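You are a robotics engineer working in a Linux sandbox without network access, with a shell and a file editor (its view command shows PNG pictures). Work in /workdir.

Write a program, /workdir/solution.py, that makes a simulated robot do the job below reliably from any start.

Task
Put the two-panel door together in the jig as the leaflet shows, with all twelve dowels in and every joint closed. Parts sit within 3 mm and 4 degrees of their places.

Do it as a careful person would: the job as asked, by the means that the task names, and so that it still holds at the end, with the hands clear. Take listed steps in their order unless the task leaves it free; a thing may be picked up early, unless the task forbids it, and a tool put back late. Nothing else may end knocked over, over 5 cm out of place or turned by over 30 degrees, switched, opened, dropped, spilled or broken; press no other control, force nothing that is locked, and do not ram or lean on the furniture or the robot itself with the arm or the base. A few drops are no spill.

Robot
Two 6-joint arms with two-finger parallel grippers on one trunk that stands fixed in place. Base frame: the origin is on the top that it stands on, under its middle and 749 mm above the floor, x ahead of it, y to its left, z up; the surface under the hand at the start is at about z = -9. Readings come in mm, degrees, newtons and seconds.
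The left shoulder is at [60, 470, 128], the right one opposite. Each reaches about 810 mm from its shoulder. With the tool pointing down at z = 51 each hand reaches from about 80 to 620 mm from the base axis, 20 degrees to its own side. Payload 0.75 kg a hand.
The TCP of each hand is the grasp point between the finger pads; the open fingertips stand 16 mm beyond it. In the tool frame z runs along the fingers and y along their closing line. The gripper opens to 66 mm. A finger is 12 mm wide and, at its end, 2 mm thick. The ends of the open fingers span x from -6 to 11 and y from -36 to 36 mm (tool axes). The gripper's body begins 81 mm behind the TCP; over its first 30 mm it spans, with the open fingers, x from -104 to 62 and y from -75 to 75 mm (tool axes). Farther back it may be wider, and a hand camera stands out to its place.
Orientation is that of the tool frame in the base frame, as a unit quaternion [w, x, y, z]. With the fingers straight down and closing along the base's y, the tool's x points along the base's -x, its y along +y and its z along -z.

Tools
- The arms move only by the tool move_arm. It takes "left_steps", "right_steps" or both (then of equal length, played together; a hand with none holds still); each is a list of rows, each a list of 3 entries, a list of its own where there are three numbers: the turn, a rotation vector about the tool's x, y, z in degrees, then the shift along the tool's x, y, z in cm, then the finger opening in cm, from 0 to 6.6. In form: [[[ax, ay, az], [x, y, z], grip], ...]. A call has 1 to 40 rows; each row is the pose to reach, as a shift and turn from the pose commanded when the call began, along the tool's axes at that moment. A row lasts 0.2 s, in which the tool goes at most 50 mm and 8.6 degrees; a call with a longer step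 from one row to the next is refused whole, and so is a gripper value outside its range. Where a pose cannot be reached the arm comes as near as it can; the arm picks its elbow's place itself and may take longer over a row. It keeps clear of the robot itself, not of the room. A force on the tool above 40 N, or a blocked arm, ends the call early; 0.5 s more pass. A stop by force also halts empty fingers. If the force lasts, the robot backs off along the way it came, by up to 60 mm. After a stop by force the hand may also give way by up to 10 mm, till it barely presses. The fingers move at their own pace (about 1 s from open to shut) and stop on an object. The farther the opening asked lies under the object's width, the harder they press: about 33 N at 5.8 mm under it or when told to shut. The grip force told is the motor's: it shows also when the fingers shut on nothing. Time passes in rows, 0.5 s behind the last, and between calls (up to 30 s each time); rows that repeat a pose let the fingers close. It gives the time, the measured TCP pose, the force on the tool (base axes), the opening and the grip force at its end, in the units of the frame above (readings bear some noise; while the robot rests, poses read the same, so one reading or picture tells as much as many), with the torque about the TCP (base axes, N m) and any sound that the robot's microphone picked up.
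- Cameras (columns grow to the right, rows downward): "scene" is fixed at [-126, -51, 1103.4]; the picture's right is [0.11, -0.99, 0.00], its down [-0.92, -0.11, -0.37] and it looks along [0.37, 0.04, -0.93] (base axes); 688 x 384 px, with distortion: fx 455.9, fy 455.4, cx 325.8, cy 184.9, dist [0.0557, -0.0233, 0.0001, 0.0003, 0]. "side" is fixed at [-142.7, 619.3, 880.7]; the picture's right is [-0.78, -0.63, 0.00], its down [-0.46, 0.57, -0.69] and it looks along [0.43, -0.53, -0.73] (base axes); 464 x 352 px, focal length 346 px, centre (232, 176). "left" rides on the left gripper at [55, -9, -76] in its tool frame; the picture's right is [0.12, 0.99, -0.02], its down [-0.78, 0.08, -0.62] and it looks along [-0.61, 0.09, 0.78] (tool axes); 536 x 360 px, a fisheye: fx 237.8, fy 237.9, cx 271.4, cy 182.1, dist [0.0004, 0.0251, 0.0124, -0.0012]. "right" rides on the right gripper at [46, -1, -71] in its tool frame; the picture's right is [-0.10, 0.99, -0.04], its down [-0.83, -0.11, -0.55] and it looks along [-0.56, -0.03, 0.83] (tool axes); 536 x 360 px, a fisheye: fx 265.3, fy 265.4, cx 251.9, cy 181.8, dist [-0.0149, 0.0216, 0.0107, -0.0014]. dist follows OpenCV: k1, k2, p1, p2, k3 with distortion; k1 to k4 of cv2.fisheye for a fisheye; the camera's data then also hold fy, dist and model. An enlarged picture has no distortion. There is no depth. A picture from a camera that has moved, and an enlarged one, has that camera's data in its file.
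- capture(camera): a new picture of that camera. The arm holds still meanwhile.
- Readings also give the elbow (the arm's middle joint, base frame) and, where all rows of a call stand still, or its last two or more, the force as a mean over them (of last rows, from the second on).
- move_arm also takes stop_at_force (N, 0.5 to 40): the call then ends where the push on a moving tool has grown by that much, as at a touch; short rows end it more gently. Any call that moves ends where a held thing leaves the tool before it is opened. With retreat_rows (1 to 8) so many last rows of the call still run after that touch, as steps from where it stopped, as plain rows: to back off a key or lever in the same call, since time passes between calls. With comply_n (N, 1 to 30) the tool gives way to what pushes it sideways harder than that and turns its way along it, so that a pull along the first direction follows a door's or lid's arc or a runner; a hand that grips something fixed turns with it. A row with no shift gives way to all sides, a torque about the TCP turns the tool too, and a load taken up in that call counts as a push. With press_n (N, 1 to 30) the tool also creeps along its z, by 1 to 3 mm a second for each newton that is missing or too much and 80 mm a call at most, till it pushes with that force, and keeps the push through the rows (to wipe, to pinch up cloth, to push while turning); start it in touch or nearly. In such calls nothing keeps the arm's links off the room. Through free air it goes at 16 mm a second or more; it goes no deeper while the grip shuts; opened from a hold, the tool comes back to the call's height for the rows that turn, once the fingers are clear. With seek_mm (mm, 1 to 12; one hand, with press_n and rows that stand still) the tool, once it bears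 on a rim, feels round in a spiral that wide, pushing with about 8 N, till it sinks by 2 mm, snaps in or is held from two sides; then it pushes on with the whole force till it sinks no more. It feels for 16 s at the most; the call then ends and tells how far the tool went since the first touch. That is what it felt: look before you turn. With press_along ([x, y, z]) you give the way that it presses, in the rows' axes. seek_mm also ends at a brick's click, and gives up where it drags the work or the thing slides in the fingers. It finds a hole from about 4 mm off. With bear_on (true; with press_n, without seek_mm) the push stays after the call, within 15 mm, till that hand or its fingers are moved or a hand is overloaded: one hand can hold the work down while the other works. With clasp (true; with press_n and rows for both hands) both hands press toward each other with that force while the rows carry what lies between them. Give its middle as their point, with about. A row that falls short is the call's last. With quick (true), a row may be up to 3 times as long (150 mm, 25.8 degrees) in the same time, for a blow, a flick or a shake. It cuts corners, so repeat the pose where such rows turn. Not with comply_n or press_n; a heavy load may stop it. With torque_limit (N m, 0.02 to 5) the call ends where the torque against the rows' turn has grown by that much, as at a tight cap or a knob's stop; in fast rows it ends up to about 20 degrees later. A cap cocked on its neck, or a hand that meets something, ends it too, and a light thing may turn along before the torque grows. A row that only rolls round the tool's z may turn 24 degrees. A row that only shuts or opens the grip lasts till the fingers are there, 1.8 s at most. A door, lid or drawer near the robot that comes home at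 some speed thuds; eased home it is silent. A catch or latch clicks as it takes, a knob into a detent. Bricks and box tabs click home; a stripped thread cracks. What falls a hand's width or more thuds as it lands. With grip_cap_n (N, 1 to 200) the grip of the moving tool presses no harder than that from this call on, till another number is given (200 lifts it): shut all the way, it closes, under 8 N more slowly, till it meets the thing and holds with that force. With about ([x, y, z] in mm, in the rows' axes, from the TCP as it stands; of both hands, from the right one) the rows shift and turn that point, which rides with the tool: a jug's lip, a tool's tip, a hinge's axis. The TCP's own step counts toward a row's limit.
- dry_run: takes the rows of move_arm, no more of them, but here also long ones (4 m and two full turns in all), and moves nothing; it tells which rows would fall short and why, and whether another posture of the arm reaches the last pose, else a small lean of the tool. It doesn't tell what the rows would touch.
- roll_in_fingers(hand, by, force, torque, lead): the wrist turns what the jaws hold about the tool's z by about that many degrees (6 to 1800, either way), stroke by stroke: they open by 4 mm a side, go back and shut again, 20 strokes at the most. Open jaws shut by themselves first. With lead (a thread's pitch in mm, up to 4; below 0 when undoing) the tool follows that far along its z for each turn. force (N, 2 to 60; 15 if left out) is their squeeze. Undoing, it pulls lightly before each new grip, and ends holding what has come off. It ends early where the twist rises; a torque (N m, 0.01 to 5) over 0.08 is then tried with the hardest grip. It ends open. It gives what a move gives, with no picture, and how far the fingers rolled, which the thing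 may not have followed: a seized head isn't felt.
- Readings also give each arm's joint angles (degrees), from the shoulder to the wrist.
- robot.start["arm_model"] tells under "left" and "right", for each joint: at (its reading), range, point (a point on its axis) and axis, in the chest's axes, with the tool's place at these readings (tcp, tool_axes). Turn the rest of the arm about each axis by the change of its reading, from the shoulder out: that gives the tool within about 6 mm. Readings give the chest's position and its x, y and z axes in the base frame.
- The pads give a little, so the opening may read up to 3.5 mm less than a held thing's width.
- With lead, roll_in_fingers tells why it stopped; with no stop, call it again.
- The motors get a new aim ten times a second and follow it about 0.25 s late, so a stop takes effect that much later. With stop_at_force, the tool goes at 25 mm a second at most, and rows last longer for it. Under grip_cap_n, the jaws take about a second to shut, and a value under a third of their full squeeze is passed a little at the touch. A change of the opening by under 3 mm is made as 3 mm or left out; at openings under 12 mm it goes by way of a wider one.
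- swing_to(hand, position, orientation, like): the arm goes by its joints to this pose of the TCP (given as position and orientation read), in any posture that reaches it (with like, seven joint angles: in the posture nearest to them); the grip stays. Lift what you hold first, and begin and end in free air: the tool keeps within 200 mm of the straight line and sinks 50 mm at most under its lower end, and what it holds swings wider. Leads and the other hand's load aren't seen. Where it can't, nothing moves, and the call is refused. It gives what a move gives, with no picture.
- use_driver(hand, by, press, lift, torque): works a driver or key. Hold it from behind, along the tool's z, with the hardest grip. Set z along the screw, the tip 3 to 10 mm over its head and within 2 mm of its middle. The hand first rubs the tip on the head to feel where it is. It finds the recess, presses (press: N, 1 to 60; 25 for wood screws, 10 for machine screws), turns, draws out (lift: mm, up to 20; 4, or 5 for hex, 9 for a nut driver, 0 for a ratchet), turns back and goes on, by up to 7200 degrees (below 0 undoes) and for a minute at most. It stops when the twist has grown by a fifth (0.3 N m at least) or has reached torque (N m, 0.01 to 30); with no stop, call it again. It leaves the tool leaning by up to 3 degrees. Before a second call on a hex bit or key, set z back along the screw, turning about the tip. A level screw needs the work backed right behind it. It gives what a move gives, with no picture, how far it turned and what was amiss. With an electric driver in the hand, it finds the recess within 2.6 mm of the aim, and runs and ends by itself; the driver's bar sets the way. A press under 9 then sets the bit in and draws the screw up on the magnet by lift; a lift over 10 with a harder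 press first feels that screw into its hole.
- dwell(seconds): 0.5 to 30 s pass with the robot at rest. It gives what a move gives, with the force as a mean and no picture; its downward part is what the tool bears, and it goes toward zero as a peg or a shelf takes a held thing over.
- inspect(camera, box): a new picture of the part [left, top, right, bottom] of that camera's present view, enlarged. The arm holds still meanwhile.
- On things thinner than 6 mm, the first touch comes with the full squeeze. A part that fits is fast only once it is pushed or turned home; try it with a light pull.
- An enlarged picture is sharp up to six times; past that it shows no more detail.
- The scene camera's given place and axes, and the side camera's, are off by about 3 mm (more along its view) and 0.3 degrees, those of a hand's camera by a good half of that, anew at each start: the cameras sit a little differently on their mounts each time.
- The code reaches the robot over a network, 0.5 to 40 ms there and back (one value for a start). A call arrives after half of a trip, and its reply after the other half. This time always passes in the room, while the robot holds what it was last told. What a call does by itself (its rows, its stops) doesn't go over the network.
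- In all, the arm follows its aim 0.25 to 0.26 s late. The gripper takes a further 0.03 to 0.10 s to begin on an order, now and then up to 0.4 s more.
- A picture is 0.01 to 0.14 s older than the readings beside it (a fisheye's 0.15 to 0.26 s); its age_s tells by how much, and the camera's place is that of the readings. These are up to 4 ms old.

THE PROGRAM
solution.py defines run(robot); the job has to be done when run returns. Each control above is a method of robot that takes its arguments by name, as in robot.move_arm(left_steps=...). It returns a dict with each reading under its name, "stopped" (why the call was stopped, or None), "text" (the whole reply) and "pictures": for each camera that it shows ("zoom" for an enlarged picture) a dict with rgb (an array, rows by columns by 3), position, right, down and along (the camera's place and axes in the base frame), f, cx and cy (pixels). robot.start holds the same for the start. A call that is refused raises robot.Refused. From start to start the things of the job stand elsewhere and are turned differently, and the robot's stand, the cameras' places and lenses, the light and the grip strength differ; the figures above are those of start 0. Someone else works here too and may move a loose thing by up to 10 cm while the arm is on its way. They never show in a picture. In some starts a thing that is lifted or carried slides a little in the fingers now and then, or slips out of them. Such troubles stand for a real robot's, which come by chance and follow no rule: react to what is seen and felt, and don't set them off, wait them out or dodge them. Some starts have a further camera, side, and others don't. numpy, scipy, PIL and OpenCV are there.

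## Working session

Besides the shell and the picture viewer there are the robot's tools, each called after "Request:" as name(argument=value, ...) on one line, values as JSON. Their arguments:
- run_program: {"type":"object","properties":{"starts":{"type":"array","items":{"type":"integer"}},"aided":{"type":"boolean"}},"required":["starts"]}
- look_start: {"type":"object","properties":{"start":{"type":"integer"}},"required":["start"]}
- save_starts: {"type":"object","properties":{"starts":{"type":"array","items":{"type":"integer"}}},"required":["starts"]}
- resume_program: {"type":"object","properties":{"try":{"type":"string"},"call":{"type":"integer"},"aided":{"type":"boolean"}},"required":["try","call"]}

Start 0 reads:
t: 0.0
left_position: [286.8, -10.3, 205.9]
left_orientation: [-0.005, 0.005, 1.0, 0.011]
left_ft_force: [0.9, -0.8, 0.8]
left_torque: [0.03, 0.01, -0.02]
left_finger_gap: 66.0
left_gripper_force: 0.1
left_joint angles: [64.7, 46.3, 0.0, 21.5, 0.1, 113.6, 64.1]
left_elbow: [169.9, 237.0, 292.0]
right_position: [330.0, -358.8, 273.0]
right_orientation: [-0.008, -0.001, 1.0, -0.004]
right_ft_force: [0.0, -0.3, -1.3]
right_torque: [0.02, -0.01, -0.02]
right_finger_gap: 66.0
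right_gripper_force: 0.1
right_joint angles: [22.4, -11.6, 0.0, 94.1, -0.1, 98.5, 22.3]
right_elbow: [58.1, -471.1, 434.0]
chest position: [-0.1, -0.1, 127.9]
chest axes: [[1.0, 0.0, 0.0], [0.0, 1.0, 0.0], [0.0, 0.0, 1.0]]
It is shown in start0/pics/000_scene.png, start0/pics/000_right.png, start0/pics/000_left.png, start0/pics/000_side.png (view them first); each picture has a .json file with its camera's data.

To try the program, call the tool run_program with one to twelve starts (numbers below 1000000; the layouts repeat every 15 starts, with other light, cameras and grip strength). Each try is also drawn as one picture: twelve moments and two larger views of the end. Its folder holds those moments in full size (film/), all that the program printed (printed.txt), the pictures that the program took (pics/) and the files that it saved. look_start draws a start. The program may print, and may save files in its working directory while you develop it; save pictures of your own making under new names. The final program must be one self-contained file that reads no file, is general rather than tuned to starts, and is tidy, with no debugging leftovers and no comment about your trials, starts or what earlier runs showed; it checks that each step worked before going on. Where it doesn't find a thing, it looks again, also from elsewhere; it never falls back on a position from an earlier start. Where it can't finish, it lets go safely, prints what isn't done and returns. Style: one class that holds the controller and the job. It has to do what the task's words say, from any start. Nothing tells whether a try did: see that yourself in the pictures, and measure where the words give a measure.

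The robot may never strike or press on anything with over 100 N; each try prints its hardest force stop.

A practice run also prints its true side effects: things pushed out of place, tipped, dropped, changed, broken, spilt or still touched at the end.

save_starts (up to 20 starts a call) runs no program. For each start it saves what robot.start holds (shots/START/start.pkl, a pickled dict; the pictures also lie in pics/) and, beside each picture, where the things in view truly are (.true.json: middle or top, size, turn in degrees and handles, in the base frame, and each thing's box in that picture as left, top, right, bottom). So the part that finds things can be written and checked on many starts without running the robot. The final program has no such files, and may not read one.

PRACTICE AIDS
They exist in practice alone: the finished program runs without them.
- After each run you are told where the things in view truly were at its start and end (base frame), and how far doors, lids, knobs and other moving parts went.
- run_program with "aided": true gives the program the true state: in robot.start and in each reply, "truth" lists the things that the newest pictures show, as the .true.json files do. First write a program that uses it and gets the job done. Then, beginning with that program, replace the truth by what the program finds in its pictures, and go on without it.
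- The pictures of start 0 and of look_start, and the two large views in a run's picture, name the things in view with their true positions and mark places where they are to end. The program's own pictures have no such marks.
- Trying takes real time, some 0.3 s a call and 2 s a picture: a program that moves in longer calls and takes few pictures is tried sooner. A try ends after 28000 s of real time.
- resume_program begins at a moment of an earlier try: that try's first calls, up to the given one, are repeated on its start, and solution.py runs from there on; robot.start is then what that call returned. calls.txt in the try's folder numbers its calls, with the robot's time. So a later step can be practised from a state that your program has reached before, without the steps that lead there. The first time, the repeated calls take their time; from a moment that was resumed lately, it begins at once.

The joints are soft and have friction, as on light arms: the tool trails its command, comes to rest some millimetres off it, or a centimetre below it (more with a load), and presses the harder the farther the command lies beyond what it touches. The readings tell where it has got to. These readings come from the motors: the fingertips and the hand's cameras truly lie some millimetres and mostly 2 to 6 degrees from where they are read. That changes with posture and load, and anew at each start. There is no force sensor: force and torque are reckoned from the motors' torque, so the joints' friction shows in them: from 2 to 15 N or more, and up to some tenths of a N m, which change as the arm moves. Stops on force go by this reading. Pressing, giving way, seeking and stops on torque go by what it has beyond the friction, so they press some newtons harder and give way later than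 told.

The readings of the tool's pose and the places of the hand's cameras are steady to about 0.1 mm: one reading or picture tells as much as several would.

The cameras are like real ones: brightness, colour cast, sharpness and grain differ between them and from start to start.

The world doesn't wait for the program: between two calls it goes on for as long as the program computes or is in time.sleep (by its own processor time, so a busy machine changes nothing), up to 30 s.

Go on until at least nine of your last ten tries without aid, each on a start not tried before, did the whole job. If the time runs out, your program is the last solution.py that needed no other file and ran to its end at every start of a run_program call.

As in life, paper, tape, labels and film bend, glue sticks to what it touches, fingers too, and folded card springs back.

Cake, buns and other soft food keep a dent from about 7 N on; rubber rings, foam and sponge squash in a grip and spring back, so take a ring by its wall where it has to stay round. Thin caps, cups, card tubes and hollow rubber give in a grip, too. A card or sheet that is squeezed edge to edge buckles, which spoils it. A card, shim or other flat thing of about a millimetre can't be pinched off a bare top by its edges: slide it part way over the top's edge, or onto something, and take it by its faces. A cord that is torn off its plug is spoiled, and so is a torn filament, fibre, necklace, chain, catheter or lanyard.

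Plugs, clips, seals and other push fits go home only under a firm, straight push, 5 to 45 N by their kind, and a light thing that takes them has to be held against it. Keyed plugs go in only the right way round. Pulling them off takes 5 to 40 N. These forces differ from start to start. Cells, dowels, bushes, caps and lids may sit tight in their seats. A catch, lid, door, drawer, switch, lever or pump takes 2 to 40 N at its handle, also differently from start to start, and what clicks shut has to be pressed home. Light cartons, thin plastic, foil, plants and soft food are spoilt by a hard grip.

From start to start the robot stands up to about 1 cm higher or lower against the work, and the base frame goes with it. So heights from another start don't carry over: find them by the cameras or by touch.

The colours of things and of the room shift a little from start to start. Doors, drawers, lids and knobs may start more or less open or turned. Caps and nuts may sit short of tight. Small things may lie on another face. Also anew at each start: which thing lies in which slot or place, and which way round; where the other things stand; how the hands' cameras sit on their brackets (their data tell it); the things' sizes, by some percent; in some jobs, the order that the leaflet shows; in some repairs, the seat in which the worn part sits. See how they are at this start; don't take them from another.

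```bash
cd /workdir; ls -laR . | head -50; cat start0/pics/*.json; nproc; free -g; python3 -V
```

```text
.:
total 16
drwxr-xr-x  4 agent agent 4096 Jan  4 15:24 .
drwxr-xr-x 22 root  root  4096 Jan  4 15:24 ..
drwxr-xr-x  2 agent agent 4096 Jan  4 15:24 pics
drwxr-xr-x  3 agent agent 4096 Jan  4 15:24 start0

./pics:
total 8
drwxr-xr-x 2 agent agent 4096 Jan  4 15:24 .
drwxr-xr-x 4 agent agent 4096 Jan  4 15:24 ..

./start0:
total 12
drwxr-xr-x 3 agent agent 4096 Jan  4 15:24 .
drwxr-xr-x 4 agent agent 4096 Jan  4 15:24 ..
drwxr-xr-x 2 agent agent 4096 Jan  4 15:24 pics

./start0/pics:
total 1184
drwxr-xr-x 2 agent agent   4096 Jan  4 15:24 .
drwxr-xr-x 3 agent agent   4096 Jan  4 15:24 ..
-rw-r--r-- 1 agent agent    271 Jan  1  1970 000_left.json
-rw-r--r-- 1 agent agent 259395 Jan  1  1970 000_left.png
-rw-r--r-- 1 agent agent    271 Jan  1  1970 000_right.json
-rw-r--r-- 1 agent agent 286225 Jan  1  1970 000_right.png
-rw-r--r-- 1 agent agent    275 Jan  1  1970 000_scene.json
-rw-r--r-- 1 agent agent 380918 Jan  1  1970 000_scene.png
-rw-r--r-- 1 agent agent    196 Jan  1  1970 000_side.json
-rw-r--r-- 1 agent agent 257724 Jan  1  1970 000_side.png
{"position": [232.4, -19.8, 281.5], "right": [-0.1123, 0.9929, 0.0404], "down": [0.7877, 0.0641, 0.6127], "along": [0.6058, 0.1007, -0.7893], "f": 237.8, "cx": 271.4, "cy": 182.1, "fy": 237.9, "dist": [0.0004, 0.0251, 0.0124, -0.0012], "model": "fisheye", "age_s": 0.177}{"position": [284.9, -359.9, 344.3], "right": [0.1018, 0.9945, 0.0257], "down": [0.8345, -0.0994, 0.5421], "along": [0.5416, -0.0338, -0.84], "f": 265.3, "cx": 251.9, "cy": 181.8, "fy": 265.4, "dist": [-0.0149, 0.0216, 0.0107, -0.0014], "model": "fisheye", "age_s": 0.18}{"position": [-126.0, -51.0, 1103.4], "right": [0.1137, -0.9935, 0.0], "down": [-0.9224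, -0.1055, -0.3715], "along": [0.3691, 0.0422, -0.9284], "f": 455.9, "cx": 325.8, "cy": 184.9, "fy": 455.4, "dist": [0.0557, -0.0233, 0.0001, 0.0003, 0], "model": "radial", "age_s": 0.076}{"position": [-142.7, 619.3, 880.7], "right": [-0.7762, -0.6305, 0.0], "down": [-0.4592, 0.5653, -0.6853], "along": [0.432, -0.5319, -0.7283], "f": 346.4, "cx": 232.0, "cy": 176.0, "age_s": 0.064}2
               total        used        free      shared  buff/cache   available
Mem:               3           0           3           0           0           3
Swap:              0           0           0
Python 3.13.15
```

View /workdir/start0/pics/000_scene.png

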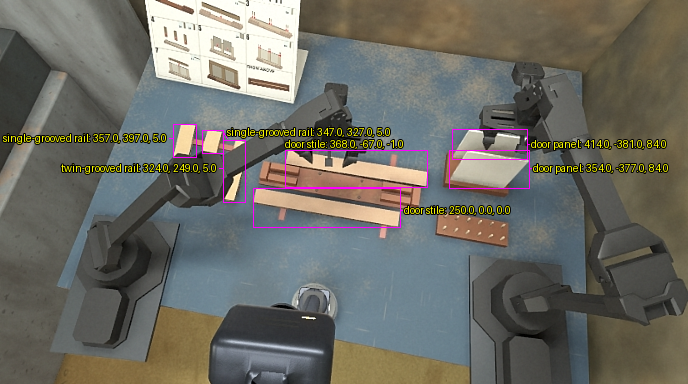

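View /workdir/start0/pics/000_right.png

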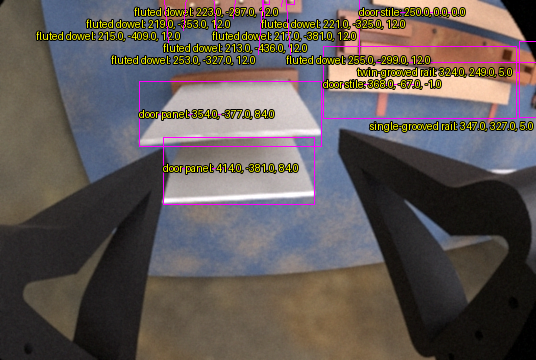

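View /workdir/start0/pics/000_left.png

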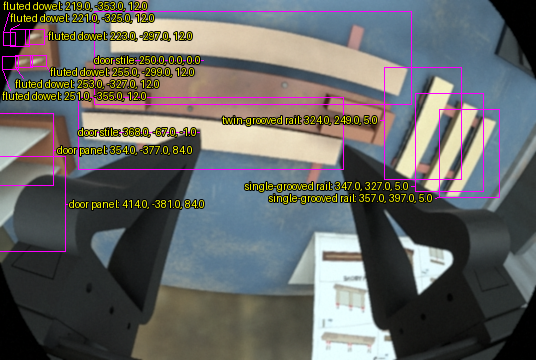

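View /workdir/start0/pics/000_side.png

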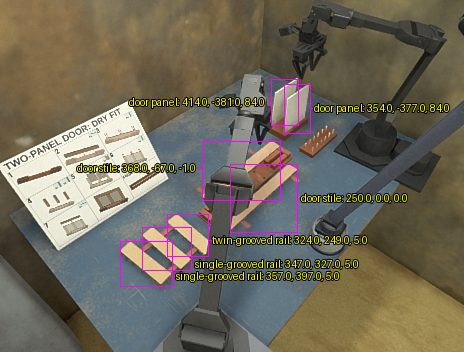

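Request:
save_starts(starts=[0,1,2,3,4,5,6,7,8,9,10,11,12,13,14])

```text
shots/0: start.pkl, pics/000_scene.true.json, pics/000_right.true.json, pics/000_left.true.json, pics/000_side.true.json
shots/1: start.pkl, pics/000_scene.true.json, pics/000_right.true.json, pics/000_left.true.json, pics/000_side.true.json
shots/2: start.pkl, pics/000_scene.true.json, pics/000_right.true.json, pics/000_left.true.json, pics/000_side.true.json
shots/3: start.pkl, pics/000_scene.true.json, pics/000_right.true.json, pics/000_left.true.json, pics/000_side.true.json
shots/4: start.pkl, pics/000_scene.true.json, pics/000_right.true.json, pics/000_left.true.json, pics/000_side.true.json
shots/5: start.pkl, pics/000_scene.true.json, pics/000_right.true.json, pics/000_left.true.json, pics/000_side.true.json
shots/6: start.pkl, pics/000_scene.true.json, pics/000_right.true.json, pics/000_left.true.json, pics/000_side.true.json
shots/7: start.pkl, pics/000_scene.true.json, pics/000_right.true.json, pics/000_left.true.json, pics/000_side.true.json
shots/8: start.pkl, pics/000_scene.true.json, pics/000_right.true.json, pics/000_left.true.json, pics/000_side.true.json
shots/9: start.pkl, pics/000_scene.true.json, pics/000_right.true.json, pics/000_left.true.json, pics/000_side.true.json
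shots/10: start.pkl, pics/000_scene.true.json, pics/000_right.true.json, pics/000_left.true.json, pics/000_side.true.json
shots/11: start.pkl, pics/000_scene.true.json, pics/000_right.true.json, pics/000_left.true.json, pics/000_side.true.json
shots/12: start.pkl, pics/000_scene.true.json, pics/000_right.true.json, pics/000_left.true.json, pics/000_side.true.json
shots/13: start.pkl, pics/000_scene.true.json, pics/000_right.true.json, pics/000_left.true.json, pics/000_side.true.json
shots/14: start.pkl, pics/000_scene.true.json, pics/000_right.true.json, pics/000_left.true.json, pics/000_side.true.json
```

```bash
cd /workdir; ls -R shots | head -50; cat shots/0/pics/*scene.true.json
```

```text
shots:
0
1
10
11
12
13
14
2
3
4
5
6
7
8
9

shots/0:
pics
start.pkl

shots/0/pics:
000_left.json
000_left.png
000_left.true.json
000_right.json
000_right.png
000_right.true.json
000_scene.json
000_scene.png
000_scene.true.json
000_side.json
000_side.png
000_side.true.json

shots/1:
pics
start.pkl

shots/1/pics:
000_left.json
000_left.png
000_left.true.json
000_right.json
000_right.png
000_right.true.json
000_scene.json
000_scene.png
000_scene.true.json
000_side.json
{"time_s": 0.0, "things": [{"name": "door stile", "centre": [368.0, -67.0, -1.0], "size": [373.0, 11.0, 39.0], "yaw": -94.0, "tilt": 96, "foot_top_z": [-9.0, 7.0], "box": [285, 150, 427, 187]}, {"name": "door stile", "centre": [250.0, 0.0, 0.0], "size": [373.0, 11.0, 39.0], "yaw": -94.0, "tilt": 90, "foot_top_z": [-6.0, 5.0], "box": [253, 188, 400, 227]}, {"name": "single-grooved rail", "centre": [347.0, 327.0, 5.0], "size": [39.0, 11.0, 168.0], "yaw": 88.0, "tilt": 90, "foot_top_z": [-1.0, 10.0], "box": [202, 130, 223, 153]}, {"name": "twin-grooved rail", "centre": [324.0, 249.0, 5.0], "size": [39.0, 11.0, 168.0], "yaw":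 86.0, "tilt": 90, "foot_top_z": [-1.0, 10.0], "box": [223, 140, 245, 202]}, {"name": "single-grooved rail", "centre": [357.0, 397.0, 5.0], "size": [39.0, 11.0, 168.0], "yaw": -89.0, "tilt": 90, "foot_top_z": [-1.0, 10.0], "box": [173, 124, 196, 157]}, {"name": "door panel", "centre": [354.0, -377.0, 84.0], "size": [135.0, 5.0, 175.0], "yaw": -94.0, "tilt": 2, "foot_top_z": [-3.0, 172.0], "box": [449, 150, 529, 188]}, {"name": "door panel", "centre": [414.0, -381.0, 84.0], "size": [135.0, 5.0, 175.0], "yaw": -94.0, "tilt": 2, "foot_top_z": [-3.0, 172.0], "box": [452, 129, 527, 159]}, {"name": "fluted dowel", "centre": [223.0, -297.0, 12.0], "size": [6.0, 6.0, 33.0], "yaw": -94.0, "tilt": 0, "foot_top_z": [-4.0, 29.0]}, {"name": "fluted dowel", "centre": [221.0, -325.0, 12.0], "size": [6.0, 6.0, 33.0], "yaw": -94.0, "tilt": 0, "foot_top_z": [-4.0, 29.0]}, {"name": "fluted dowel", "centre": [219.0, -353.0, 12.0], "size": [6.0, 6.0, 33.0], "yaw": -94.0, "tilt": 0, "foot_top_z": [-4.0, 29.0]}, {"name": "fluted dowel", "centre": [217.0, -381.0, 12.0], "size": [6.0, 6.0, 33.0], "yaw": -94.0, "tilt": 0, "foot_top_z": [-4.0, 29.0]}, {"name": "fluted dowel", "centre": [215.0, -409.0, 12.0], "size": [6.0, 6.0, 33.0], "yaw": -94.0, "tilt": 0, "foot_top_z": [-4.0, 29.0]}, {"name": "fluted dowel", "centre": [213.0, -436.0, 12.0], "size": [6.0, 6.0, 33.0], "yaw": -94.0, "tilt": 0, "foot_top_z": [-4.0, 29.0]}, {"name": "fluted dowel", "centre": [255.0, -299.0, 12.0], "size": [6.0, 6.0, 33.0], "yaw": -94.0, "tilt": 0, "foot_top_z": [-4.0, 29.0]}, {"name": "fluted dowel", "centre": [253.0, -327.0, 12.0], "size": [6.0, 6.0, 33.0], "yaw": -94.0, "tilt": 0, "foot_top_z": [-4.0, 29.0]}, {"name": "fluted dowel", "centre": [251.0, -355.0, 12.0], "size": [6.0, 6.0, 33.0], "yaw": -94.0, "tilt":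 0, "foot_top_z": [-4.0, 29.0]}]}
```

```bash
cd /workdir; cat > tools_show.py <<'E'
import json,glob,pickle
for s in range(15):
    th={}
    for f in glob.glob(f'shots/{s}/pics/*.true.json'):
        for t in json.load(open(f))['things']:
            th[(t['name'],tuple(t['centre']))]=t
    print('--- start',s)
    nd=0
    for k in sorted(th):
        t=th[k]
        if 'dowel' in t['name']:
            nd+=1
            if nd>1: continue
        print({a:b for a,b in t.items() if a!='box'})
    print('ndowel',nd)
E
python3 tools_show.py; python3 -c "
import pickle
d=pickle.load(open('shots/0/start.pkl','rb'))
for k,v in d.items():
    if k!='pictures': print(k,v)
print({k:{a:(b if a!='rgb' else b.shape) for a,b in v.items()} for k,v in d['pictures'].items()})
"
```

```text
--- start 0
{'name': 'door panel', 'centre': [354.0, -377.0, 84.0], 'size': [135.0, 5.0, 175.0], 'yaw': -94.0, 'tilt': 2, 'foot_top_z': [-3.0, 172.0]}
{'name': 'door panel', 'centre': [414.0, -381.0, 84.0], 'size': [135.0, 5.0, 175.0], 'yaw': -94.0, 'tilt': 2, 'foot_top_z': [-3.0, 172.0]}
{'name': 'door stile', 'centre': [250.0, 0.0, 0.0], 'size': [373.0, 11.0, 39.0], 'yaw': -94.0, 'tilt': 90, 'foot_top_z': [-6.0, 5.0]}
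{'name': 'door stile', 'centre': [368.0, -67.0, -1.0], 'size': [373.0, 11.0, 39.0], 'yaw': -94.0, 'tilt': 96, 'foot_top_z': [-9.0, 7.0]}
{'name': 'fluted dowel', 'centre': [213.0, -436.0, 12.0], 'size': [6.0, 6.0, 33.0], 'yaw': -94.0, 'tilt': 0, 'foot_top_z': [-4.0, 29.0]}
{'name': 'single-grooved rail', 'centre': [347.0, 327.0, 5.0], 'size': [39.0, 11.0, 168.0], 'yaw': 88.0, 'tilt': 90, 'foot_top_z': [-1.0, 10.0]}
{'name': 'single-grooved rail', 'centre': [357.0, 397.0, 5.0], 'size': [39.0, 11.0, 168.0], 'yaw': -89.0, 'tilt': 90, 'foot_top_z': [-1.0, 10.0]}
{'name': 'twin-grooved rail', 'centre': [324.0, 249.0, 5.0], 'size': [39.0, 11.0, 168.0], 'yaw': 86.0, 'tilt': 90, 'foot_top_z': [-1.0, 10.0]}
ndowel 9
--- start 1
{'name': 'door panel', 'centre': [331.0, -344.0, 93.0], 'size': [136.0, 5.0, 176.0], 'yaw': -95.0, 'tilt': 2, 'foot_top_z': [5.0, 182.0]}
{'name': 'door panel', 'centre': [396.0, -349.0, 93.0], 'size': [136.0, 5.0, 176.0], 'yaw': -95.0, 'tilt': 2, 'foot_top_z': [5.0, 182.0]}
{'name': 'door stile', 'centre': [199.0, 49.0, 8.0], 'size': [375.0, 11.0, 39.0], 'yaw': -95.0, 'tilt': 90, 'foot_top_z': [3.0, 14.0]}
{'name': 'door stile', 'centre': [377.0, 22.0, 8.0], 'size': [375.0, 11.0, 39.0], 'yaw': -98.0, 'tilt': 90, 'foot_top_z': [3.0, 14.0]}
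{'name': 'fluted dowel', 'centre': [190.0, -402.0, 21.0], 'size': [6.0, 6.0, 33.0], 'yaw': -95.0, 'tilt': 0, 'foot_top_z': [5.0, 37.0]}
{'name': 'single-grooved rail', 'centre': [321.0, 267.0, 13.0], 'size': [39.0, 11.0, 169.0], 'yaw': -103.0, 'tilt': 90, 'foot_top_z': [8.0, 19.0]}
{'name': 'single-grooved rail', 'centre': [334.0, 436.0, 13.0], 'size': [39.0, 11.0, 169.0], 'yaw': -111.0, 'tilt': 90, 'foot_top_z': [8.0, 19.0]}
{'name': 'twin-grooved rail', 'centre': [316.0, 354.0, 13.0], 'size': [39.0, 11.0, 169.0], 'yaw': -92.0, 'tilt': 90, 'foot_top_z': [8.0, 19.0]}
ndowel 9
--- start 2
{'name': 'door leaflet', 'centre': [606.0, 302.0, 123.0], 'size': [419.0, 192.0, 264.0], 'yaw': -76.0, 'tilt': 0, 'foot_top_z': [-9.0, 255.0]}
{'name': 'door panel', 'centre': [375.0, -372.0, 87.0], 'size': [140.0, 5.0, 181.0], 'yaw': -90.0, 'tilt': 2, 'foot_top_z': [-4.0, 178.0]}
{'name': 'door panel', 'centre': [443.0, -372.0, 87.0], 'size': [140.0, 5.0, 181.0], 'yaw': -90.0, 'tilt': 2, 'foot_top_z': [-4.0, 178.0]}
{'name': 'door stile', 'centre': [217.0, -56.0, -1.0], 'size': [386.0, 12.0, 41.0], 'yaw': -94.0, 'tilt': 90, 'foot_top_z': [-6.0, 5.0]}
{'name': 'door stile', 'centre': [428.0, -43.0, -2.0], 'size': [386.0, 12.0, 41.0], 'yaw': -73.0, 'tilt': 90, 'foot_top_z': [-9.0, 6.0]}
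{'name': 'fluted dowel', 'centre': [245.0, -387.0, 12.0], 'size': [6.0, 6.0, 34.0], 'yaw': -90.0, 'tilt': 0, 'foot_top_z': [-5.0, 29.0]}
{'name': 'single-grooved rail', 'centre': [298.0, 395.0, 4.0], 'size': [41.0, 12.0, 174.0], 'yaw': -73.0, 'tilt': 90, 'foot_top_z': [-1.0, 10.0]}
{'name': 'single-grooved rail', 'centre': [334.0, 239.0, 4.0], 'size': [41.0, 12.0, 174.0], 'yaw': -80.0, 'tilt': 90, 'foot_top_z': [-1.0, 10.0]}
{'name': 'twin-grooved rail', 'centre': [303.0, 310.0, 4.0], 'size': [41.0, 12.0, 174.0], 'yaw': -89.0, 'tilt': 90, 'foot_top_z': [-1.0, 10.0]}
ndowel 7
--- start 3
{'name': 'door panel', 'centre': [337.0, -340.0, 95.0], 'size': [142.0, 5.0, 185.0], 'yaw': -93.0, 'tilt': 2, 'foot_top_z': [3.0, 188.0]}
{'name': 'door panel', 'centre': [400.0, -343.0, 95.0], 'size': [142.0, 5.0, 185.0], 'yaw': -93.0, 'tilt': 2, 'foot_top_z': [3.0, 188.0]}
{'name': 'door stile', 'centre': [205.0, -15.0, 6.0], 'size': [393.0, 12.0, 41.0], 'yaw': -91.0, 'tilt': 90, 'foot_top_z': [0.0, 12.0]}
{'name': 'door stile', 'centre': [378.0, 1.0, 6.0], 'size': [393.0, 12.0, 41.0], 'yaw': -93.0, 'tilt': 90, 'foot_top_z': [0.0, 12.0]}
{'name': 'fluted dowel', 'centre': [199.0, -408.0, 19.0], 'size': [6.0, 6.0, 34.0], 'yaw': -93.0, 'tilt': 0, 'foot_top_z': [2.0, 36.0]}
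{'name': 'single-grooved rail', 'centre': [301.0, 415.0, 11.0], 'size': [41.0, 12.0, 177.0], 'yaw': -101.0, 'tilt': 90, 'foot_top_z': [5.0, 17.0]}
{'name': 'single-grooved rail', 'centre': [317.0, 354.0, 11.0], 'size': [41.0, 12.0, 177.0], 'yaw': 78.0, 'tilt': 90, 'foot_top_z': [5.0, 17.0]}
{'name': 'twin-grooved rail', 'centre': [305.0, 273.0, 11.0], 'size': [41.0, 12.0, 177.0], 'yaw': 78.0, 'tilt': 90, 'foot_top_z': [5.0, 17.0]}
ndowel 9
--- start 4
{'name': 'door panel', 'centre': [331.0, -323.0, 94.0], 'size': [140.0, 5.0, 181.0], 'yaw': -93.0, 'tilt': 2, 'foot_top_z': [4.0, 185.0]}
{'name': 'door panel', 'centre': [393.0, -326.0, 94.0], 'size': [140.0, 5.0, 181.0], 'yaw': -93.0, 'tilt': 2, 'foot_top_z': [4.0, 185.0]}
{'name': 'door stile', 'centre': [174.0, -4.0, 7.0], 'size': [386.0, 12.0, 40.0], 'yaw': -94.0, 'tilt': 90, 'foot_top_z': [1.0, 13.0]}
{'name': 'door stile', 'centre': [407.0, 44.0, 6.0], 'size': [386.0, 12.0, 40.0], 'yaw': -105.0, 'tilt': 90, 'foot_top_z': [-2.0, 13.0]}
{'name': 'fluted dowel', 'centre': [192.0, -387.0, 20.0], 'size': [6.0, 6.0, 34.0], 'yaw': -93.0, 'tilt': 0, 'foot_top_z': [3.0, 37.0]}
{'name': 'single-grooved rail', 'centre': [295.0, 379.0, 12.0], 'size': [40.0, 12.0, 174.0], 'yaw': 83.0, 'tilt': 90, 'foot_top_z': [6.0, 18.0]}
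{'name': 'single-grooved rail', 'centre': [318.0, 442.0, 12.0], 'size': [40.0, 12.0, 174.0], 'yaw': -101.0, 'tilt': 90, 'foot_top_z': [6.0, 18.0]}
{'name': 'twin-grooved rail', 'centre': [308.0, 313.0, 12.0], 'size': [40.0, 12.0, 174.0], 'yaw': 84.0, 'tilt': 90, 'foot_top_z': [6.0, 18.0]}
ndowel 9
--- start 5
{'name': 'door panel', 'centre': [321.0, -341.0, 91.0], 'size': [137.0, 5.0, 178.0], 'yaw': -95.0, 'tilt': 2, 'foot_top_z': [2.0, 180.0]}
{'name': 'door panel', 'centre': [387.0, -346.0, 91.0], 'size': [137.0, 5.0, 178.0], 'yaw': -95.0, 'tilt': 2, 'foot_top_z': [2.0, 180.0]}
{'name': 'door stile', 'centre': [132.0, 24.0, 2.0], 'size': [379.0, 11.0, 40.0], 'yaw': -99.0, 'tilt': 90, 'foot_top_z': [-4.0, 7.0]}
{'name': 'door stile', 'centre': [386.0, -18.0, 5.0], 'size': [379.0, 11.0, 40.0], 'yaw': -86.0, 'tilt': 90, 'foot_top_z': [-1.0, 10.0]}
{'name': 'fluted dowel', 'centre': [180.0, -400.0, 17.0], 'size': [6.0, 6.0, 33.0], 'yaw': -95.0, 'tilt': 0, 'foot_top_z': [1.0, 34.0]}
{'name': 'single-grooved rail', 'centre': [319.0, 291.0, 10.0], 'size': [40.0, 11.0, 170.0], 'yaw': -93.0, 'tilt': 90, 'foot_top_z': [4.0, 15.0]}
{'name': 'single-grooved rail', 'centre': [330.0, 441.0, 10.0], 'size': [40.0, 11.0, 170.0], 'yaw': -105.0, 'tilt': 90, 'foot_top_z': [4.0, 15.0]}
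{'name': 'twin-grooved rail', 'centre': [321.0, 355.0, 10.0], 'size': [40.0, 11.0, 170.0], 'yaw': -88.0, 'tilt': 90, 'foot_top_z': [4.0, 15.0]}
ndowel 9
--- start 6
{'name': 'door leaflet', 'centre': [620.0, 276.0, 132.0], 'size': [447.0, 205.0, 283.0], 'yaw': -86.0, 'tilt': 0, 'foot_top_z': [-9.0, 274.0]}
{'name': 'door panel', 'centre': [375.0, -379.0, 89.0], 'size': [142.0, 5.0, 184.0], 'yaw': -90.0, 'tilt': 2, 'foot_top_z': [-3.0, 181.0]}
{'name': 'door panel', 'centre': [443.0, -379.0, 89.0], 'size': [142.0, 5.0, 184.0], 'yaw': -90.0, 'tilt': 2, 'foot_top_z': [-3.0, 181.0]}
{'name': 'door stile', 'centre': [225.0, -40.0, 0.0], 'size': [391.0, 12.0, 41.0], 'yaw': -96.0, 'tilt': 90, 'foot_top_z': [-6.0, 6.0]}
{'name': 'door stile', 'centre': [406.0, 9.0, 0.0], 'size': [391.0, 12.0, 41.0], 'yaw': -84.0, 'tilt': 90, 'foot_top_z': [-6.0, 6.0]}
{'name': 'fluted dowel', 'centre': [240.0, -452.0, 13.0], 'size': [6.0, 6.0, 34.0], 'yaw': -90.0, 'tilt': 0, 'foot_top_z': [-4.0, 30.0]}
{'name': 'single-grooved rail', 'centre': [308.0, 328.0, 5.0], 'size': [41.0, 12.0, 176.0], 'yaw': 92.0, 'tilt': 90, 'foot_top_z': [-1.0, 11.0]}
{'name': 'single-grooved rail', 'centre': [316.0, 399.0, 5.0], 'size': [41.0, 12.0, 176.0], 'yaw': 101.0, 'tilt': 90, 'foot_top_z': [-1.0, 11.0]}
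{'name': 'twin-grooved rail', 'centre': [319.0, 264.0, 5.0], 'size': [41.0, 12.0, 176.0], 'yaw': -93.0, 'tilt': 90, 'foot_top_z': [-1.0, 11.0]}
ndowel 4
--- start 7
{'name': 'door leaflet', 'centre': [683.0, 291.0, 123.0], 'size': [392.0, 180.0, 248.0], 'yaw': -95.0, 'tilt': 0, 'foot_top_z': [-1.0, 247.0]}
{'name': 'door panel', 'centre': [352.0, -393.0, 93.0], 'size': [136.0, 5.0, 176.0], 'yaw': -94.0, 'tilt': 2, 'foot_top_z': [5.0, 181.0]}
{'name': 'door panel', 'centre': [412.0, -396.0, 93.0], 'size': [136.0, 5.0, 176.0], 'yaw': -94.0, 'tilt': 2, 'foot_top_z': [5.0, 181.0]}
{'name': 'door stile', 'centre': [233.0, 10.0, 8.0], 'size': [375.0, 11.0, 39.0], 'yaw': -89.0, 'tilt': 90, 'foot_top_z': [2.0, 13.0]}
{'name': 'door stile', 'centre': [423.0, -42.0, 7.0], 'size': [375.0, 11.0, 39.0], 'yaw': -78.0, 'tilt': 90, 'foot_top_z': [-1.0, 14.0]}
{'name': 'fluted dowel', 'centre': [212.0, -454.0, 20.0], 'size': [6.0, 6.0, 33.0], 'yaw': -94.0, 'tilt': 0, 'foot_top_z': [4.0, 37.0]}
{'name': 'single-grooved rail', 'centre': [324.0, 247.0, 13.0], 'size': [39.0, 11.0, 169.0], 'yaw': -87.0, 'tilt': 90, 'foot_top_z': [7.0, 18.0]}
{'name': 'single-grooved rail', 'centre': [331.0, 396.0, 13.0], 'size': [39.0, 11.0, 169.0], 'yaw': -103.0, 'tilt': 90, 'foot_top_z': [7.0, 18.0]}
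{'name': 'twin-grooved rail', 'centre': [325.0, 312.0, 13.0], 'size': [39.0, 11.0, 169.0], 'yaw': -93.0, 'tilt': 90, 'foot_top_z': [7.0, 18.0]}
ndowel 7
--- start 8
{'name': 'door leaflet', 'centre': [674.0, 159.0, 119.0], 'size': [395.0, 181.0, 249.0], 'yaw': -91.0, 'tilt': 0, 'foot_top_z': [-6.0, 244.0]}
{'name': 'door panel', 'centre': [383.0, -370.0, 91.0], 'size': [140.0, 5.0, 181.0], 'yaw': -89.0, 'tilt': 2, 'foot_top_z': [0.0, 181.0]}
{'name': 'door panel', 'centre': [445.0, -369.0, 91.0], 'size': [140.0, 5.0, 181.0], 'yaw': -89.0, 'tilt': 2, 'foot_top_z': [0.0, 181.0]}
{'name': 'door stile', 'centre': [203.0, -45.0, 3.0], 'size': [386.0, 12.0, 41.0], 'yaw': -88.0, 'tilt': 90, 'foot_top_z': [-3.0, 9.0]}
{'name': 'door stile', 'centre': [401.0, 5.0, 3.0], 'size': [386.0, 12.0, 41.0], 'yaw': -93.0, 'tilt': 90, 'foot_top_z': [-3.0, 9.0]}
{'name': 'fluted dowel', 'centre': [247.0, -300.0, 16.0], 'size': [6.0, 6.0, 34.0], 'yaw': -89.0, 'tilt': 0, 'foot_top_z': [-1.0, 33.0]}
{'name': 'single-grooved rail', 'centre': [298.0, 332.0, 8.0], 'size': [41.0, 12.0, 174.0], 'yaw': 82.0, 'tilt': 90, 'foot_top_z': [2.0, 14.0]}
{'name': 'single-grooved rail', 'centre': [309.0, 395.0, 8.0], 'size': [41.0, 12.0, 174.0], 'yaw': -94.0, 'tilt': 90, 'foot_top_z': [2.0, 14.0]}
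{'name': 'twin-grooved rail', 'centre': [299.0, 244.0, 8.0], 'size': [41.0, 12.0, 174.0], 'yaw': 89.0, 'tilt': 90, 'foot_top_z': [2.0, 14.0]}
ndowel 4
--- start 9
{'name': 'door panel', 'centre': [423.0, -334.0, 89.0], 'size': [135.0, 5.0, 176.0], 'yaw': -83.0, 'tilt': 2, 'foot_top_z': [1.0, 177.0]}
{'name': 'door panel', 'centre': [488.0, -326.0, 89.0], 'size': [135.0, 5.0, 176.0], 'yaw': -83.0, 'tilt': 2, 'foot_top_z': [1.0, 177.0]}
{'name': 'door stile', 'centre': [178.0, 33.0, 3.0], 'size': [373.0, 11.0, 39.0], 'yaw': -82.0, 'tilt': 95, 'foot_top_z': [-4.0, 10.0]}
{'name': 'door stile', 'centre': [398.0, 37.0, 4.0], 'size': [373.0, 11.0, 39.0], 'yaw': -76.0, 'tilt': 90, 'foot_top_z': [-1.0, 10.0]}
{'name': 'fluted dowel', 'centre': [280.0, -281.0, 17.0], 'size': [6.0, 6.0, 33.0], 'yaw': -83.0, 'tilt': 0, 'foot_top_z': [0.0, 33.0]}
{'name': 'single-grooved rail', 'centre': [272.0, 425.0, 9.0], 'size': [39.0, 11.0, 168.0], 'yaw': -89.0, 'tilt': 90, 'foot_top_z': [4.0, 15.0]}
{'name': 'single-grooved rail', 'centre': [300.0, 277.0, 9.0], 'size': [39.0, 11.0, 168.0], 'yaw': -68.0, 'tilt': 90, 'foot_top_z': [4.0, 15.0]}
{'name': 'twin-grooved rail', 'centre': [267.0, 341.0, 9.0], 'size': [39.0, 11.0, 168.0], 'yaw': -72.0, 'tilt': 90, 'foot_top_z': [4.0, 15.0]}
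ndowel 9
--- start 10
{'name': 'door panel', 'centre': [378.0, -286.0, 89.0], 'size': [134.0, 5.0, 174.0], 'yaw': -85.0, 'tilt': 2, 'foot_top_z': [2.0, 176.0]}
{'name': 'door panel', 'centre': [442.0, -280.0, 89.0], 'size': [134.0, 5.0, 174.0], 'yaw': -85.0, 'tilt': 2, 'foot_top_z': [2.0, 176.0]}
{'name': 'door stile', 'centre': [155.0, 22.0, 4.0], 'size': [370.0, 11.0, 39.0], 'yaw': -82.0, 'tilt': 95, 'foot_top_z': [-4.0, 12.0]}
{'name': 'door stile', 'centre': [365.0, 50.0, 5.0], 'size': [370.0, 11.0, 39.0], 'yaw': -82.0, 'tilt': 90, 'foot_top_z': [-1.0, 10.0]}
{'name': 'fluted dowel', 'centre': [236.0, -229.0, 17.0], 'size': [6.0, 6.0, 32.0], 'yaw': -85.0, 'tilt': 0, 'foot_top_z': [1.0, 33.0]}
{'name': 'single-grooved rail', 'centre': [252.0, 407.0, 10.0], 'size': [39.0, 11.0, 166.0], 'yaw': -84.0, 'tilt': 90, 'foot_top_z': [4.0, 15.0]}
{'name': 'single-grooved rail', 'centre': [267.0, 327.0, 10.0], 'size': [39.0, 11.0, 166.0], 'yaw': -84.0, 'tilt': 90, 'foot_top_z': [4.0, 15.0]}
{'name': 'twin-grooved rail', 'centre': [253.0, 473.0, 10.0], 'size': [39.0, 11.0, 166.0], 'yaw': -77.0, 'tilt': 90, 'foot_top_z': [4.0, 15.0]}
ndowel 9
--- start 11
{'name': 'door panel', 'centre': [336.0, -352.0, 92.0], 'size': [143.0, 5.0, 186.0], 'yaw': -92.0, 'tilt': 2, 'foot_top_z': [0.0, 185.0]}
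{'name': 'door panel', 'centre': [400.0, -354.0, 92.0], 'size': [143.0, 5.0, 186.0], 'yaw': -92.0, 'tilt': 2, 'foot_top_z': [0.0, 185.0]}
{'name': 'door stile', 'centre': [215.0, 43.0, 3.0], 'size': [395.0, 12.0, 41.0], 'yaw': -89.0, 'tilt': 90, 'foot_top_z': [-3.0, 9.0]}
{'name': 'door stile', 'centre': [363.0, -48.0, 3.0], 'size': [395.0, 12.0, 41.0], 'yaw': -95.0, 'tilt': 90, 'foot_top_z': [-3.0, 9.0]}
{'name': 'fluted dowel', 'centre': [199.0, -422.0, 16.0], 'size': [6.0, 6.0, 35.0], 'yaw': -92.0, 'tilt': 0, 'foot_top_z': [-1.0, 33.0]}
{'name': 'single-grooved rail', 'centre': [283.0, 414.0, 8.0], 'size': [41.0, 12.0, 178.0], 'yaw': -91.0, 'tilt': 90, 'foot_top_z': [2.0, 14.0]}
{'name': 'single-grooved rail', 'centre': [299.0, 281.0, 8.0], 'size': [41.0, 12.0, 178.0], 'yaw': -95.0, 'tilt': 90, 'foot_top_z': [2.0, 14.0]}
{'name': 'twin-grooved rail', 'centre': [293.0, 354.0, 8.0], 'size': [41.0, 12.0, 178.0], 'yaw': -92.0, 'tilt': 90, 'foot_top_z': [2.0, 14.0]}
ndowel 9
--- start 12
{'name': 'door panel', 'centre': [419.0, -314.0, 88.0], 'size': [142.0, 5.0, 184.0], 'yaw': -83.0, 'tilt': 2, 'foot_top_z': [-4.0, 180.0]}
{'name': 'door panel', 'centre': [482.0, -307.0, 88.0], 'size': [142.0, 5.0, 184.0], 'yaw': -83.0, 'tilt': 2, 'foot_top_z': [-4.0, 180.0]}
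{'name': 'door stile', 'centre': [211.0, -21.0, -1.0], 'size': [391.0, 12.0, 41.0], 'yaw': -88.0, 'tilt': 90, 'foot_top_z': [-7.0, 5.0]}
{'name': 'door stile', 'centre': [411.0, 48.0, -1.0], 'size': [391.0, 12.0, 41.0], 'yaw': -86.0, 'tilt': 90, 'foot_top_z': [-7.0, 5.0]}
{'name': 'fluted dowel', 'centre': [276.0, -258.0, 12.0], 'size': [6.0, 6.0, 34.0], 'yaw': -83.0, 'tilt': 0, 'foot_top_z': [-5.0, 29.0]}
{'name': 'single-grooved rail', 'centre': [254.0, 377.0, 4.0], 'size': [41.0, 12.0, 176.0], 'yaw': 95.0, 'tilt': 90, 'foot_top_z': [-2.0, 10.0]}
{'name': 'single-grooved rail', 'centre': [296.0, 305.0, 4.0], 'size': [41.0, 12.0, 176.0], 'yaw': -88.0, 'tilt': 90, 'foot_top_z': [-2.0, 10.0]}
{'name': 'twin-grooved rail', 'centre': [263.0, 449.0, 4.0], 'size': [41.0, 12.0, 176.0], 'yaw': 93.0, 'tilt': 90, 'foot_top_z': [-2.0, 10.0]}
ndowel 9
--- start 13
{'name': 'door panel', 'centre': [345.0, -354.0, 98.0], 'size': [143.0, 5.0, 186.0], 'yaw': -94.0, 'tilt': 2, 'foot_top_z': [5.0, 190.0]}
{'name': 'door panel', 'centre': [408.0, -359.0, 98.0], 'size': [143.0, 5.0, 186.0], 'yaw': -94.0, 'tilt': 2, 'foot_top_z': [5.0, 190.0]}
{'name': 'door stile', 'centre': [225.0, 3.0, 8.0], 'size': [395.0, 12.0, 41.0], 'yaw': -91.0, 'tilt': 90, 'foot_top_z': [2.0, 14.0]}
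{'name': 'door stile', 'centre': [396.0, -54.0, 8.0], 'size': [395.0, 12.0, 41.0], 'yaw': -89.0, 'tilt': 90, 'foot_top_z': [2.0, 14.0]}
{'name': 'fluted dowel', 'centre': [205.0, -418.0, 21.0], 'size': [6.0, 6.0, 35.0], 'yaw': -94.0, 'tilt': 0, 'foot_top_z': [4.0, 39.0]}
{'name': 'single-grooved rail', 'centre': [338.0, 351.0, 13.0], 'size': [41.0, 12.0, 178.0], 'yaw': -98.0, 'tilt': 90, 'foot_top_z': [7.0, 19.0]}
{'name': 'single-grooved rail', 'centre': [348.0, 423.0, 13.0], 'size': [41.0, 12.0, 178.0], 'yaw': -107.0, 'tilt': 90, 'foot_top_z': [7.0, 19.0]}
{'name': 'twin-grooved rail', 'centre': [317.0, 272.0, 13.0], 'size': [41.0, 12.0, 178.0], 'yaw': -97.0, 'tilt': 90, 'foot_top_z': [7.0, 19.0]}
ndowel 9
--- start 14
{'name': 'door panel', 'centre': [351.0, -389.0, 99.0], 'size': [144.0, 5.0, 187.0], 'yaw': -93.0, 'tilt': 2, 'foot_top_z': [6.0, 193.0]}
{'name': 'door panel', 'centre': [415.0, -392.0, 99.0], 'size': [144.0, 5.0, 187.0], 'yaw': -93.0, 'tilt': 2, 'foot_top_z': [6.0, 193.0]}
{'name': 'door stile', 'centre': [182.0, -5.0, 8.0], 'size': [398.0, 12.0, 42.0], 'yaw': -93.0, 'tilt': 96, 'foot_top_z': [0.0, 17.0]}
{'name': 'door stile', 'centre': [389.0, -57.0, 9.0], 'size': [398.0, 12.0, 42.0], 'yaw': -84.0, 'tilt': 90, 'foot_top_z': [3.0, 15.0]}
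{'name': 'fluted dowel', 'centre': [212.0, -458.0, 22.0], 'size': [6.0, 6.0, 35.0], 'yaw': -93.0, 'tilt': 0, 'foot_top_z': [5.0, 40.0]}
{'name': 'single-grooved rail', 'centre': [326.0, 314.0, 14.0], 'size': [42.0, 12.0, 179.0], 'yaw': -96.0, 'tilt': 90, 'foot_top_z': [8.0, 20.0]}
{'name': 'single-grooved rail', 'centre': [327.0, 243.0, 14.0], 'size': [42.0, 12.0, 179.0], 'yaw': -103.0, 'tilt': 90, 'foot_top_z': [8.0, 20.0]}
{'name': 'twin-grooved rail', 'centre': [329.0, 392.0, 14.0], 'size': [42.0, 12.0, 179.0], 'yaw': -88.0, 'tilt': 90, 'foot_top_z': [8.0, 20.0]}
ndowel 9
stopped None
text t: 0.0
left_position: [286.8, -10.3, 205.9]
left_orientation: [-0.005, 0.005, 1.0, 0.011]
left_ft_force: [0.9, -0.8, 0.8]
left_torque: [0.03, 0.01, -0.02]
left_finger_gap: 66.0
left_gripper_force: 0.1
left_joint angles: [64.7, 46.3, 0.0, 21.5, 0.1, 113.6, 64.1]
left_elbow: [169.9, 237.0, 292.0]
right_position: [330.0, -358.8, 273.0]
right_orientation: [-0.008, -0.001, 1.0, -0.004]
right_ft_force: [0.0, -0.3, -1.3]
right_torque: [0.02, -0.01, -0.02]
right_finger_gap: 66.0
right_gripper_force: 0.1
right_joint angles: [22.4, -11.6, 0.0, 94.1, -0.1, 98.5, 22.3]
right_elbow: [58.1, -471.1, 434.0]
chest position: [-0.1, -0.1, 127.9]
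chest axes: [[1.0, 0.0, 0.0], [0.0, 1.0, 0.0], [0.0, 0.0, 1.0]]
t 0.0
left_position [286.8, -10.3, 205.9]
left_orientation [-0.005, 0.005, 1.0, 0.011]
left_ft_force [0.9, -0.8, 0.8]
left_torque [0.03, 0.01, -0.02]
left_finger_gap 66.0
left_gripper_force 0.1
left_joint angles [64.7, 46.3, 0.0, 21.5, 0.1, 113.6, 64.1]
left_elbow [169.9, 237.0, 292.0]
right_position [330.0, -358.8, 273.0]
right_orientation [-0.008, -0.001, 1.0, -0.004]
right_ft_force [0.0, -0.3, -1.3]
right_torque [0.02, -0.01, -0.02]
right_finger_gap 66.0
right_gripper_force 0.1
right_joint angles [22.4, -11.6, 0.0, 94.1, -0.1, 98.5, 22.3]
right_elbow [58.1, -471.1, 434.0]
chest position [-0.1, -0.1, 127.9]
chest axes [[1.0, 0.0, 0.0], [0.0, 1.0, 0.0], [0.0, 0.0, 1.0]]
arm_model {'left': {'at': [64.7, 46.32, 0.0, 21.49, 0.09, 113.56, 64.14], 'range': [[-175.0, 175.0], [-104.0, 70.0], [0.0, 0.0], [2.0, 178.0], [-175.0, 175.0], [-105.0, 126.0], [-175.0, 175.0]], 'point': [[60.0, 470.0, -48.0], [60.0, 470.0, 0.0], [60.0, 470.0, 0.0], [170.3, 236.7, 164.1], [249.4, 69.2, 239.7], [289.0, -14.5, 277.4], [287.8, -12.3, 172.7]], 'axis': [[0.0, 0.0, -1.0], [0.9041, 0.4274, 0.0], [0.0, 0.0, 0.0], [0.9041, 0.4274, 0.0], [-0.3957, 0.8371, -0.3776], [0.9043, 0.4268, -0.0014], [0.0115, -0.021, 0.9997]], 'slides': [False, False, False, False, False, False, False], 'tcp': [286.8, -10.3, 77.8], 'tool_axes': [[-0.9999, 0.0094, 0.0109], [0.0097, 0.9997, 0.0209], [-0.0107, 0.021, -0.9997]]}, 'right': {'at': [22.44, -11.58, 0.0, 94.13, -0.08, 98.53, 22.27], 'range': [[-175.0, 175.0], [-104.0, 70.0], [0.0, 0.0], [2.0, 178.0], [-175.0, 175.0], [-105.0, 126.0], [-175.0, 175.0]], 'point': [[60.0, -470.0, -48.0], [60.0, -470.0, 0.0], [60.0, -470.0, 0.0], [58.3, -470.7, 305.9], [241.6, -395.0, 331.8], [333.2, -357.2, 344.8], [331.4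, -358.1, 240.0]], 'axis': [[0.0, 0.0, 1.0], [-0.3817, 0.9243, 0.0], [0.0, 0.0, 0.0], [-0.3817, 0.9243, 0.0], [0.9165, 0.3785, 0.1296], [-0.3815, 0.9244, -0.0013], [-0.0169, -0.0084, -0.9998]], 'slides': [False, False, False, False, False, False, False], 'tcp': [329.9, -358.9, 145.1], 'tool_axes': [[-0.9999, -0.0018, 0.0162], [-0.002, 1.0, -0.0084], [-0.0161, -0.0084, -0.9998]]}}
{'scene': {'position': array([-126. ,  -51. , 1103.4]), 'right': array([ 0.1137, -0.9935,  0.    ]), 'down': array([-0.9224, -0.1055, -0.3715]), 'along': array([ 0.3691,  0.0422, -0.9284]), 'f': 455.9, 'cx': 325.8, 'cy': 184.9, 'fy': 455.4, 'dist': array([ 0.0557, -0.0233,  0.0001,  0.0003,  0.    ]), 'model': 'radial', 'age_s': 0.076, 'rgb': (384, 688, 3)}, 'right': {'position': array([ 284.9, -359.9,  344.3]), 'right': array([0.1018, 0.9945, 0.0257]), 'down': array([ 0.8345, -0.0994,  0.5421]), 'along': array([ 0.5416, -0.0338, -0.84  ]), 'f': 265.3, 'cx': 251.9, 'cy': 181.8, 'fy': 265.4, 'dist': array([-0.0149,  0.0216,  0.0107, -0.0014]), 'model': 'fisheye', 'age_s': 0.18, 'rgb': (360, 536, 3)}, 'left': {'position': array([232.4, -19.8, 281.5]), 'right': array([-0.1123,  0.9929,  0.0404]), 'down': array([0.7877, 0.0641, 0.6127]), 'along': array([ 0.6058,  0.1007, -0.7893]), 'f': 237.8, 'cx': 271.4, 'cy': 182.1, 'fy': 237.9, 'dist': array([ 0.0004,  0.0251,  0.0124, -0.0012]), 'model': 'fisheye', 'age_s': 0.177, 'rgb': (360, 536, 3)}, 'side': {'position': array([-142.7,  619.3,  880.7]), 'right': array([-0.7762, -0.6305,  0.    ]), 'down': array([-0.4592,  0.5653, -0.6853]), 'along': array([ 0.432 , -0.5319, -0.7283]), 'f': 346.4, 'cx': 232.0, 'cy': 176.0, 'age_s': 0.064, 'rgb': (352, 464, 3)}}
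```

```bash
cd /workdir; python3 -c "
from PIL import Image
ims=[Image.open(f'shots/{s}/pics/000_scene.png') for s in range(15)]
print([i.size for i in ims])
W=688;H=384
for k in range(3):
    M=Image.new('RGB',(W*2,H*3))
    for j,i in enumerate(ims[k*6:k*6+6]): M.paste(i,((j%2)*W,(j//2)*H))
    M.save(f'/tmp/m{k}.png')
"
```

```text
[(688, 384), (688, 384), (688, 384), (688, 384), (688, 384), (688, 384), (688, 384), (688, 384), (688, 384), (688, 384), (688, 384), (688, 384), (688, 384), (688, 384), (688, 384)]
```

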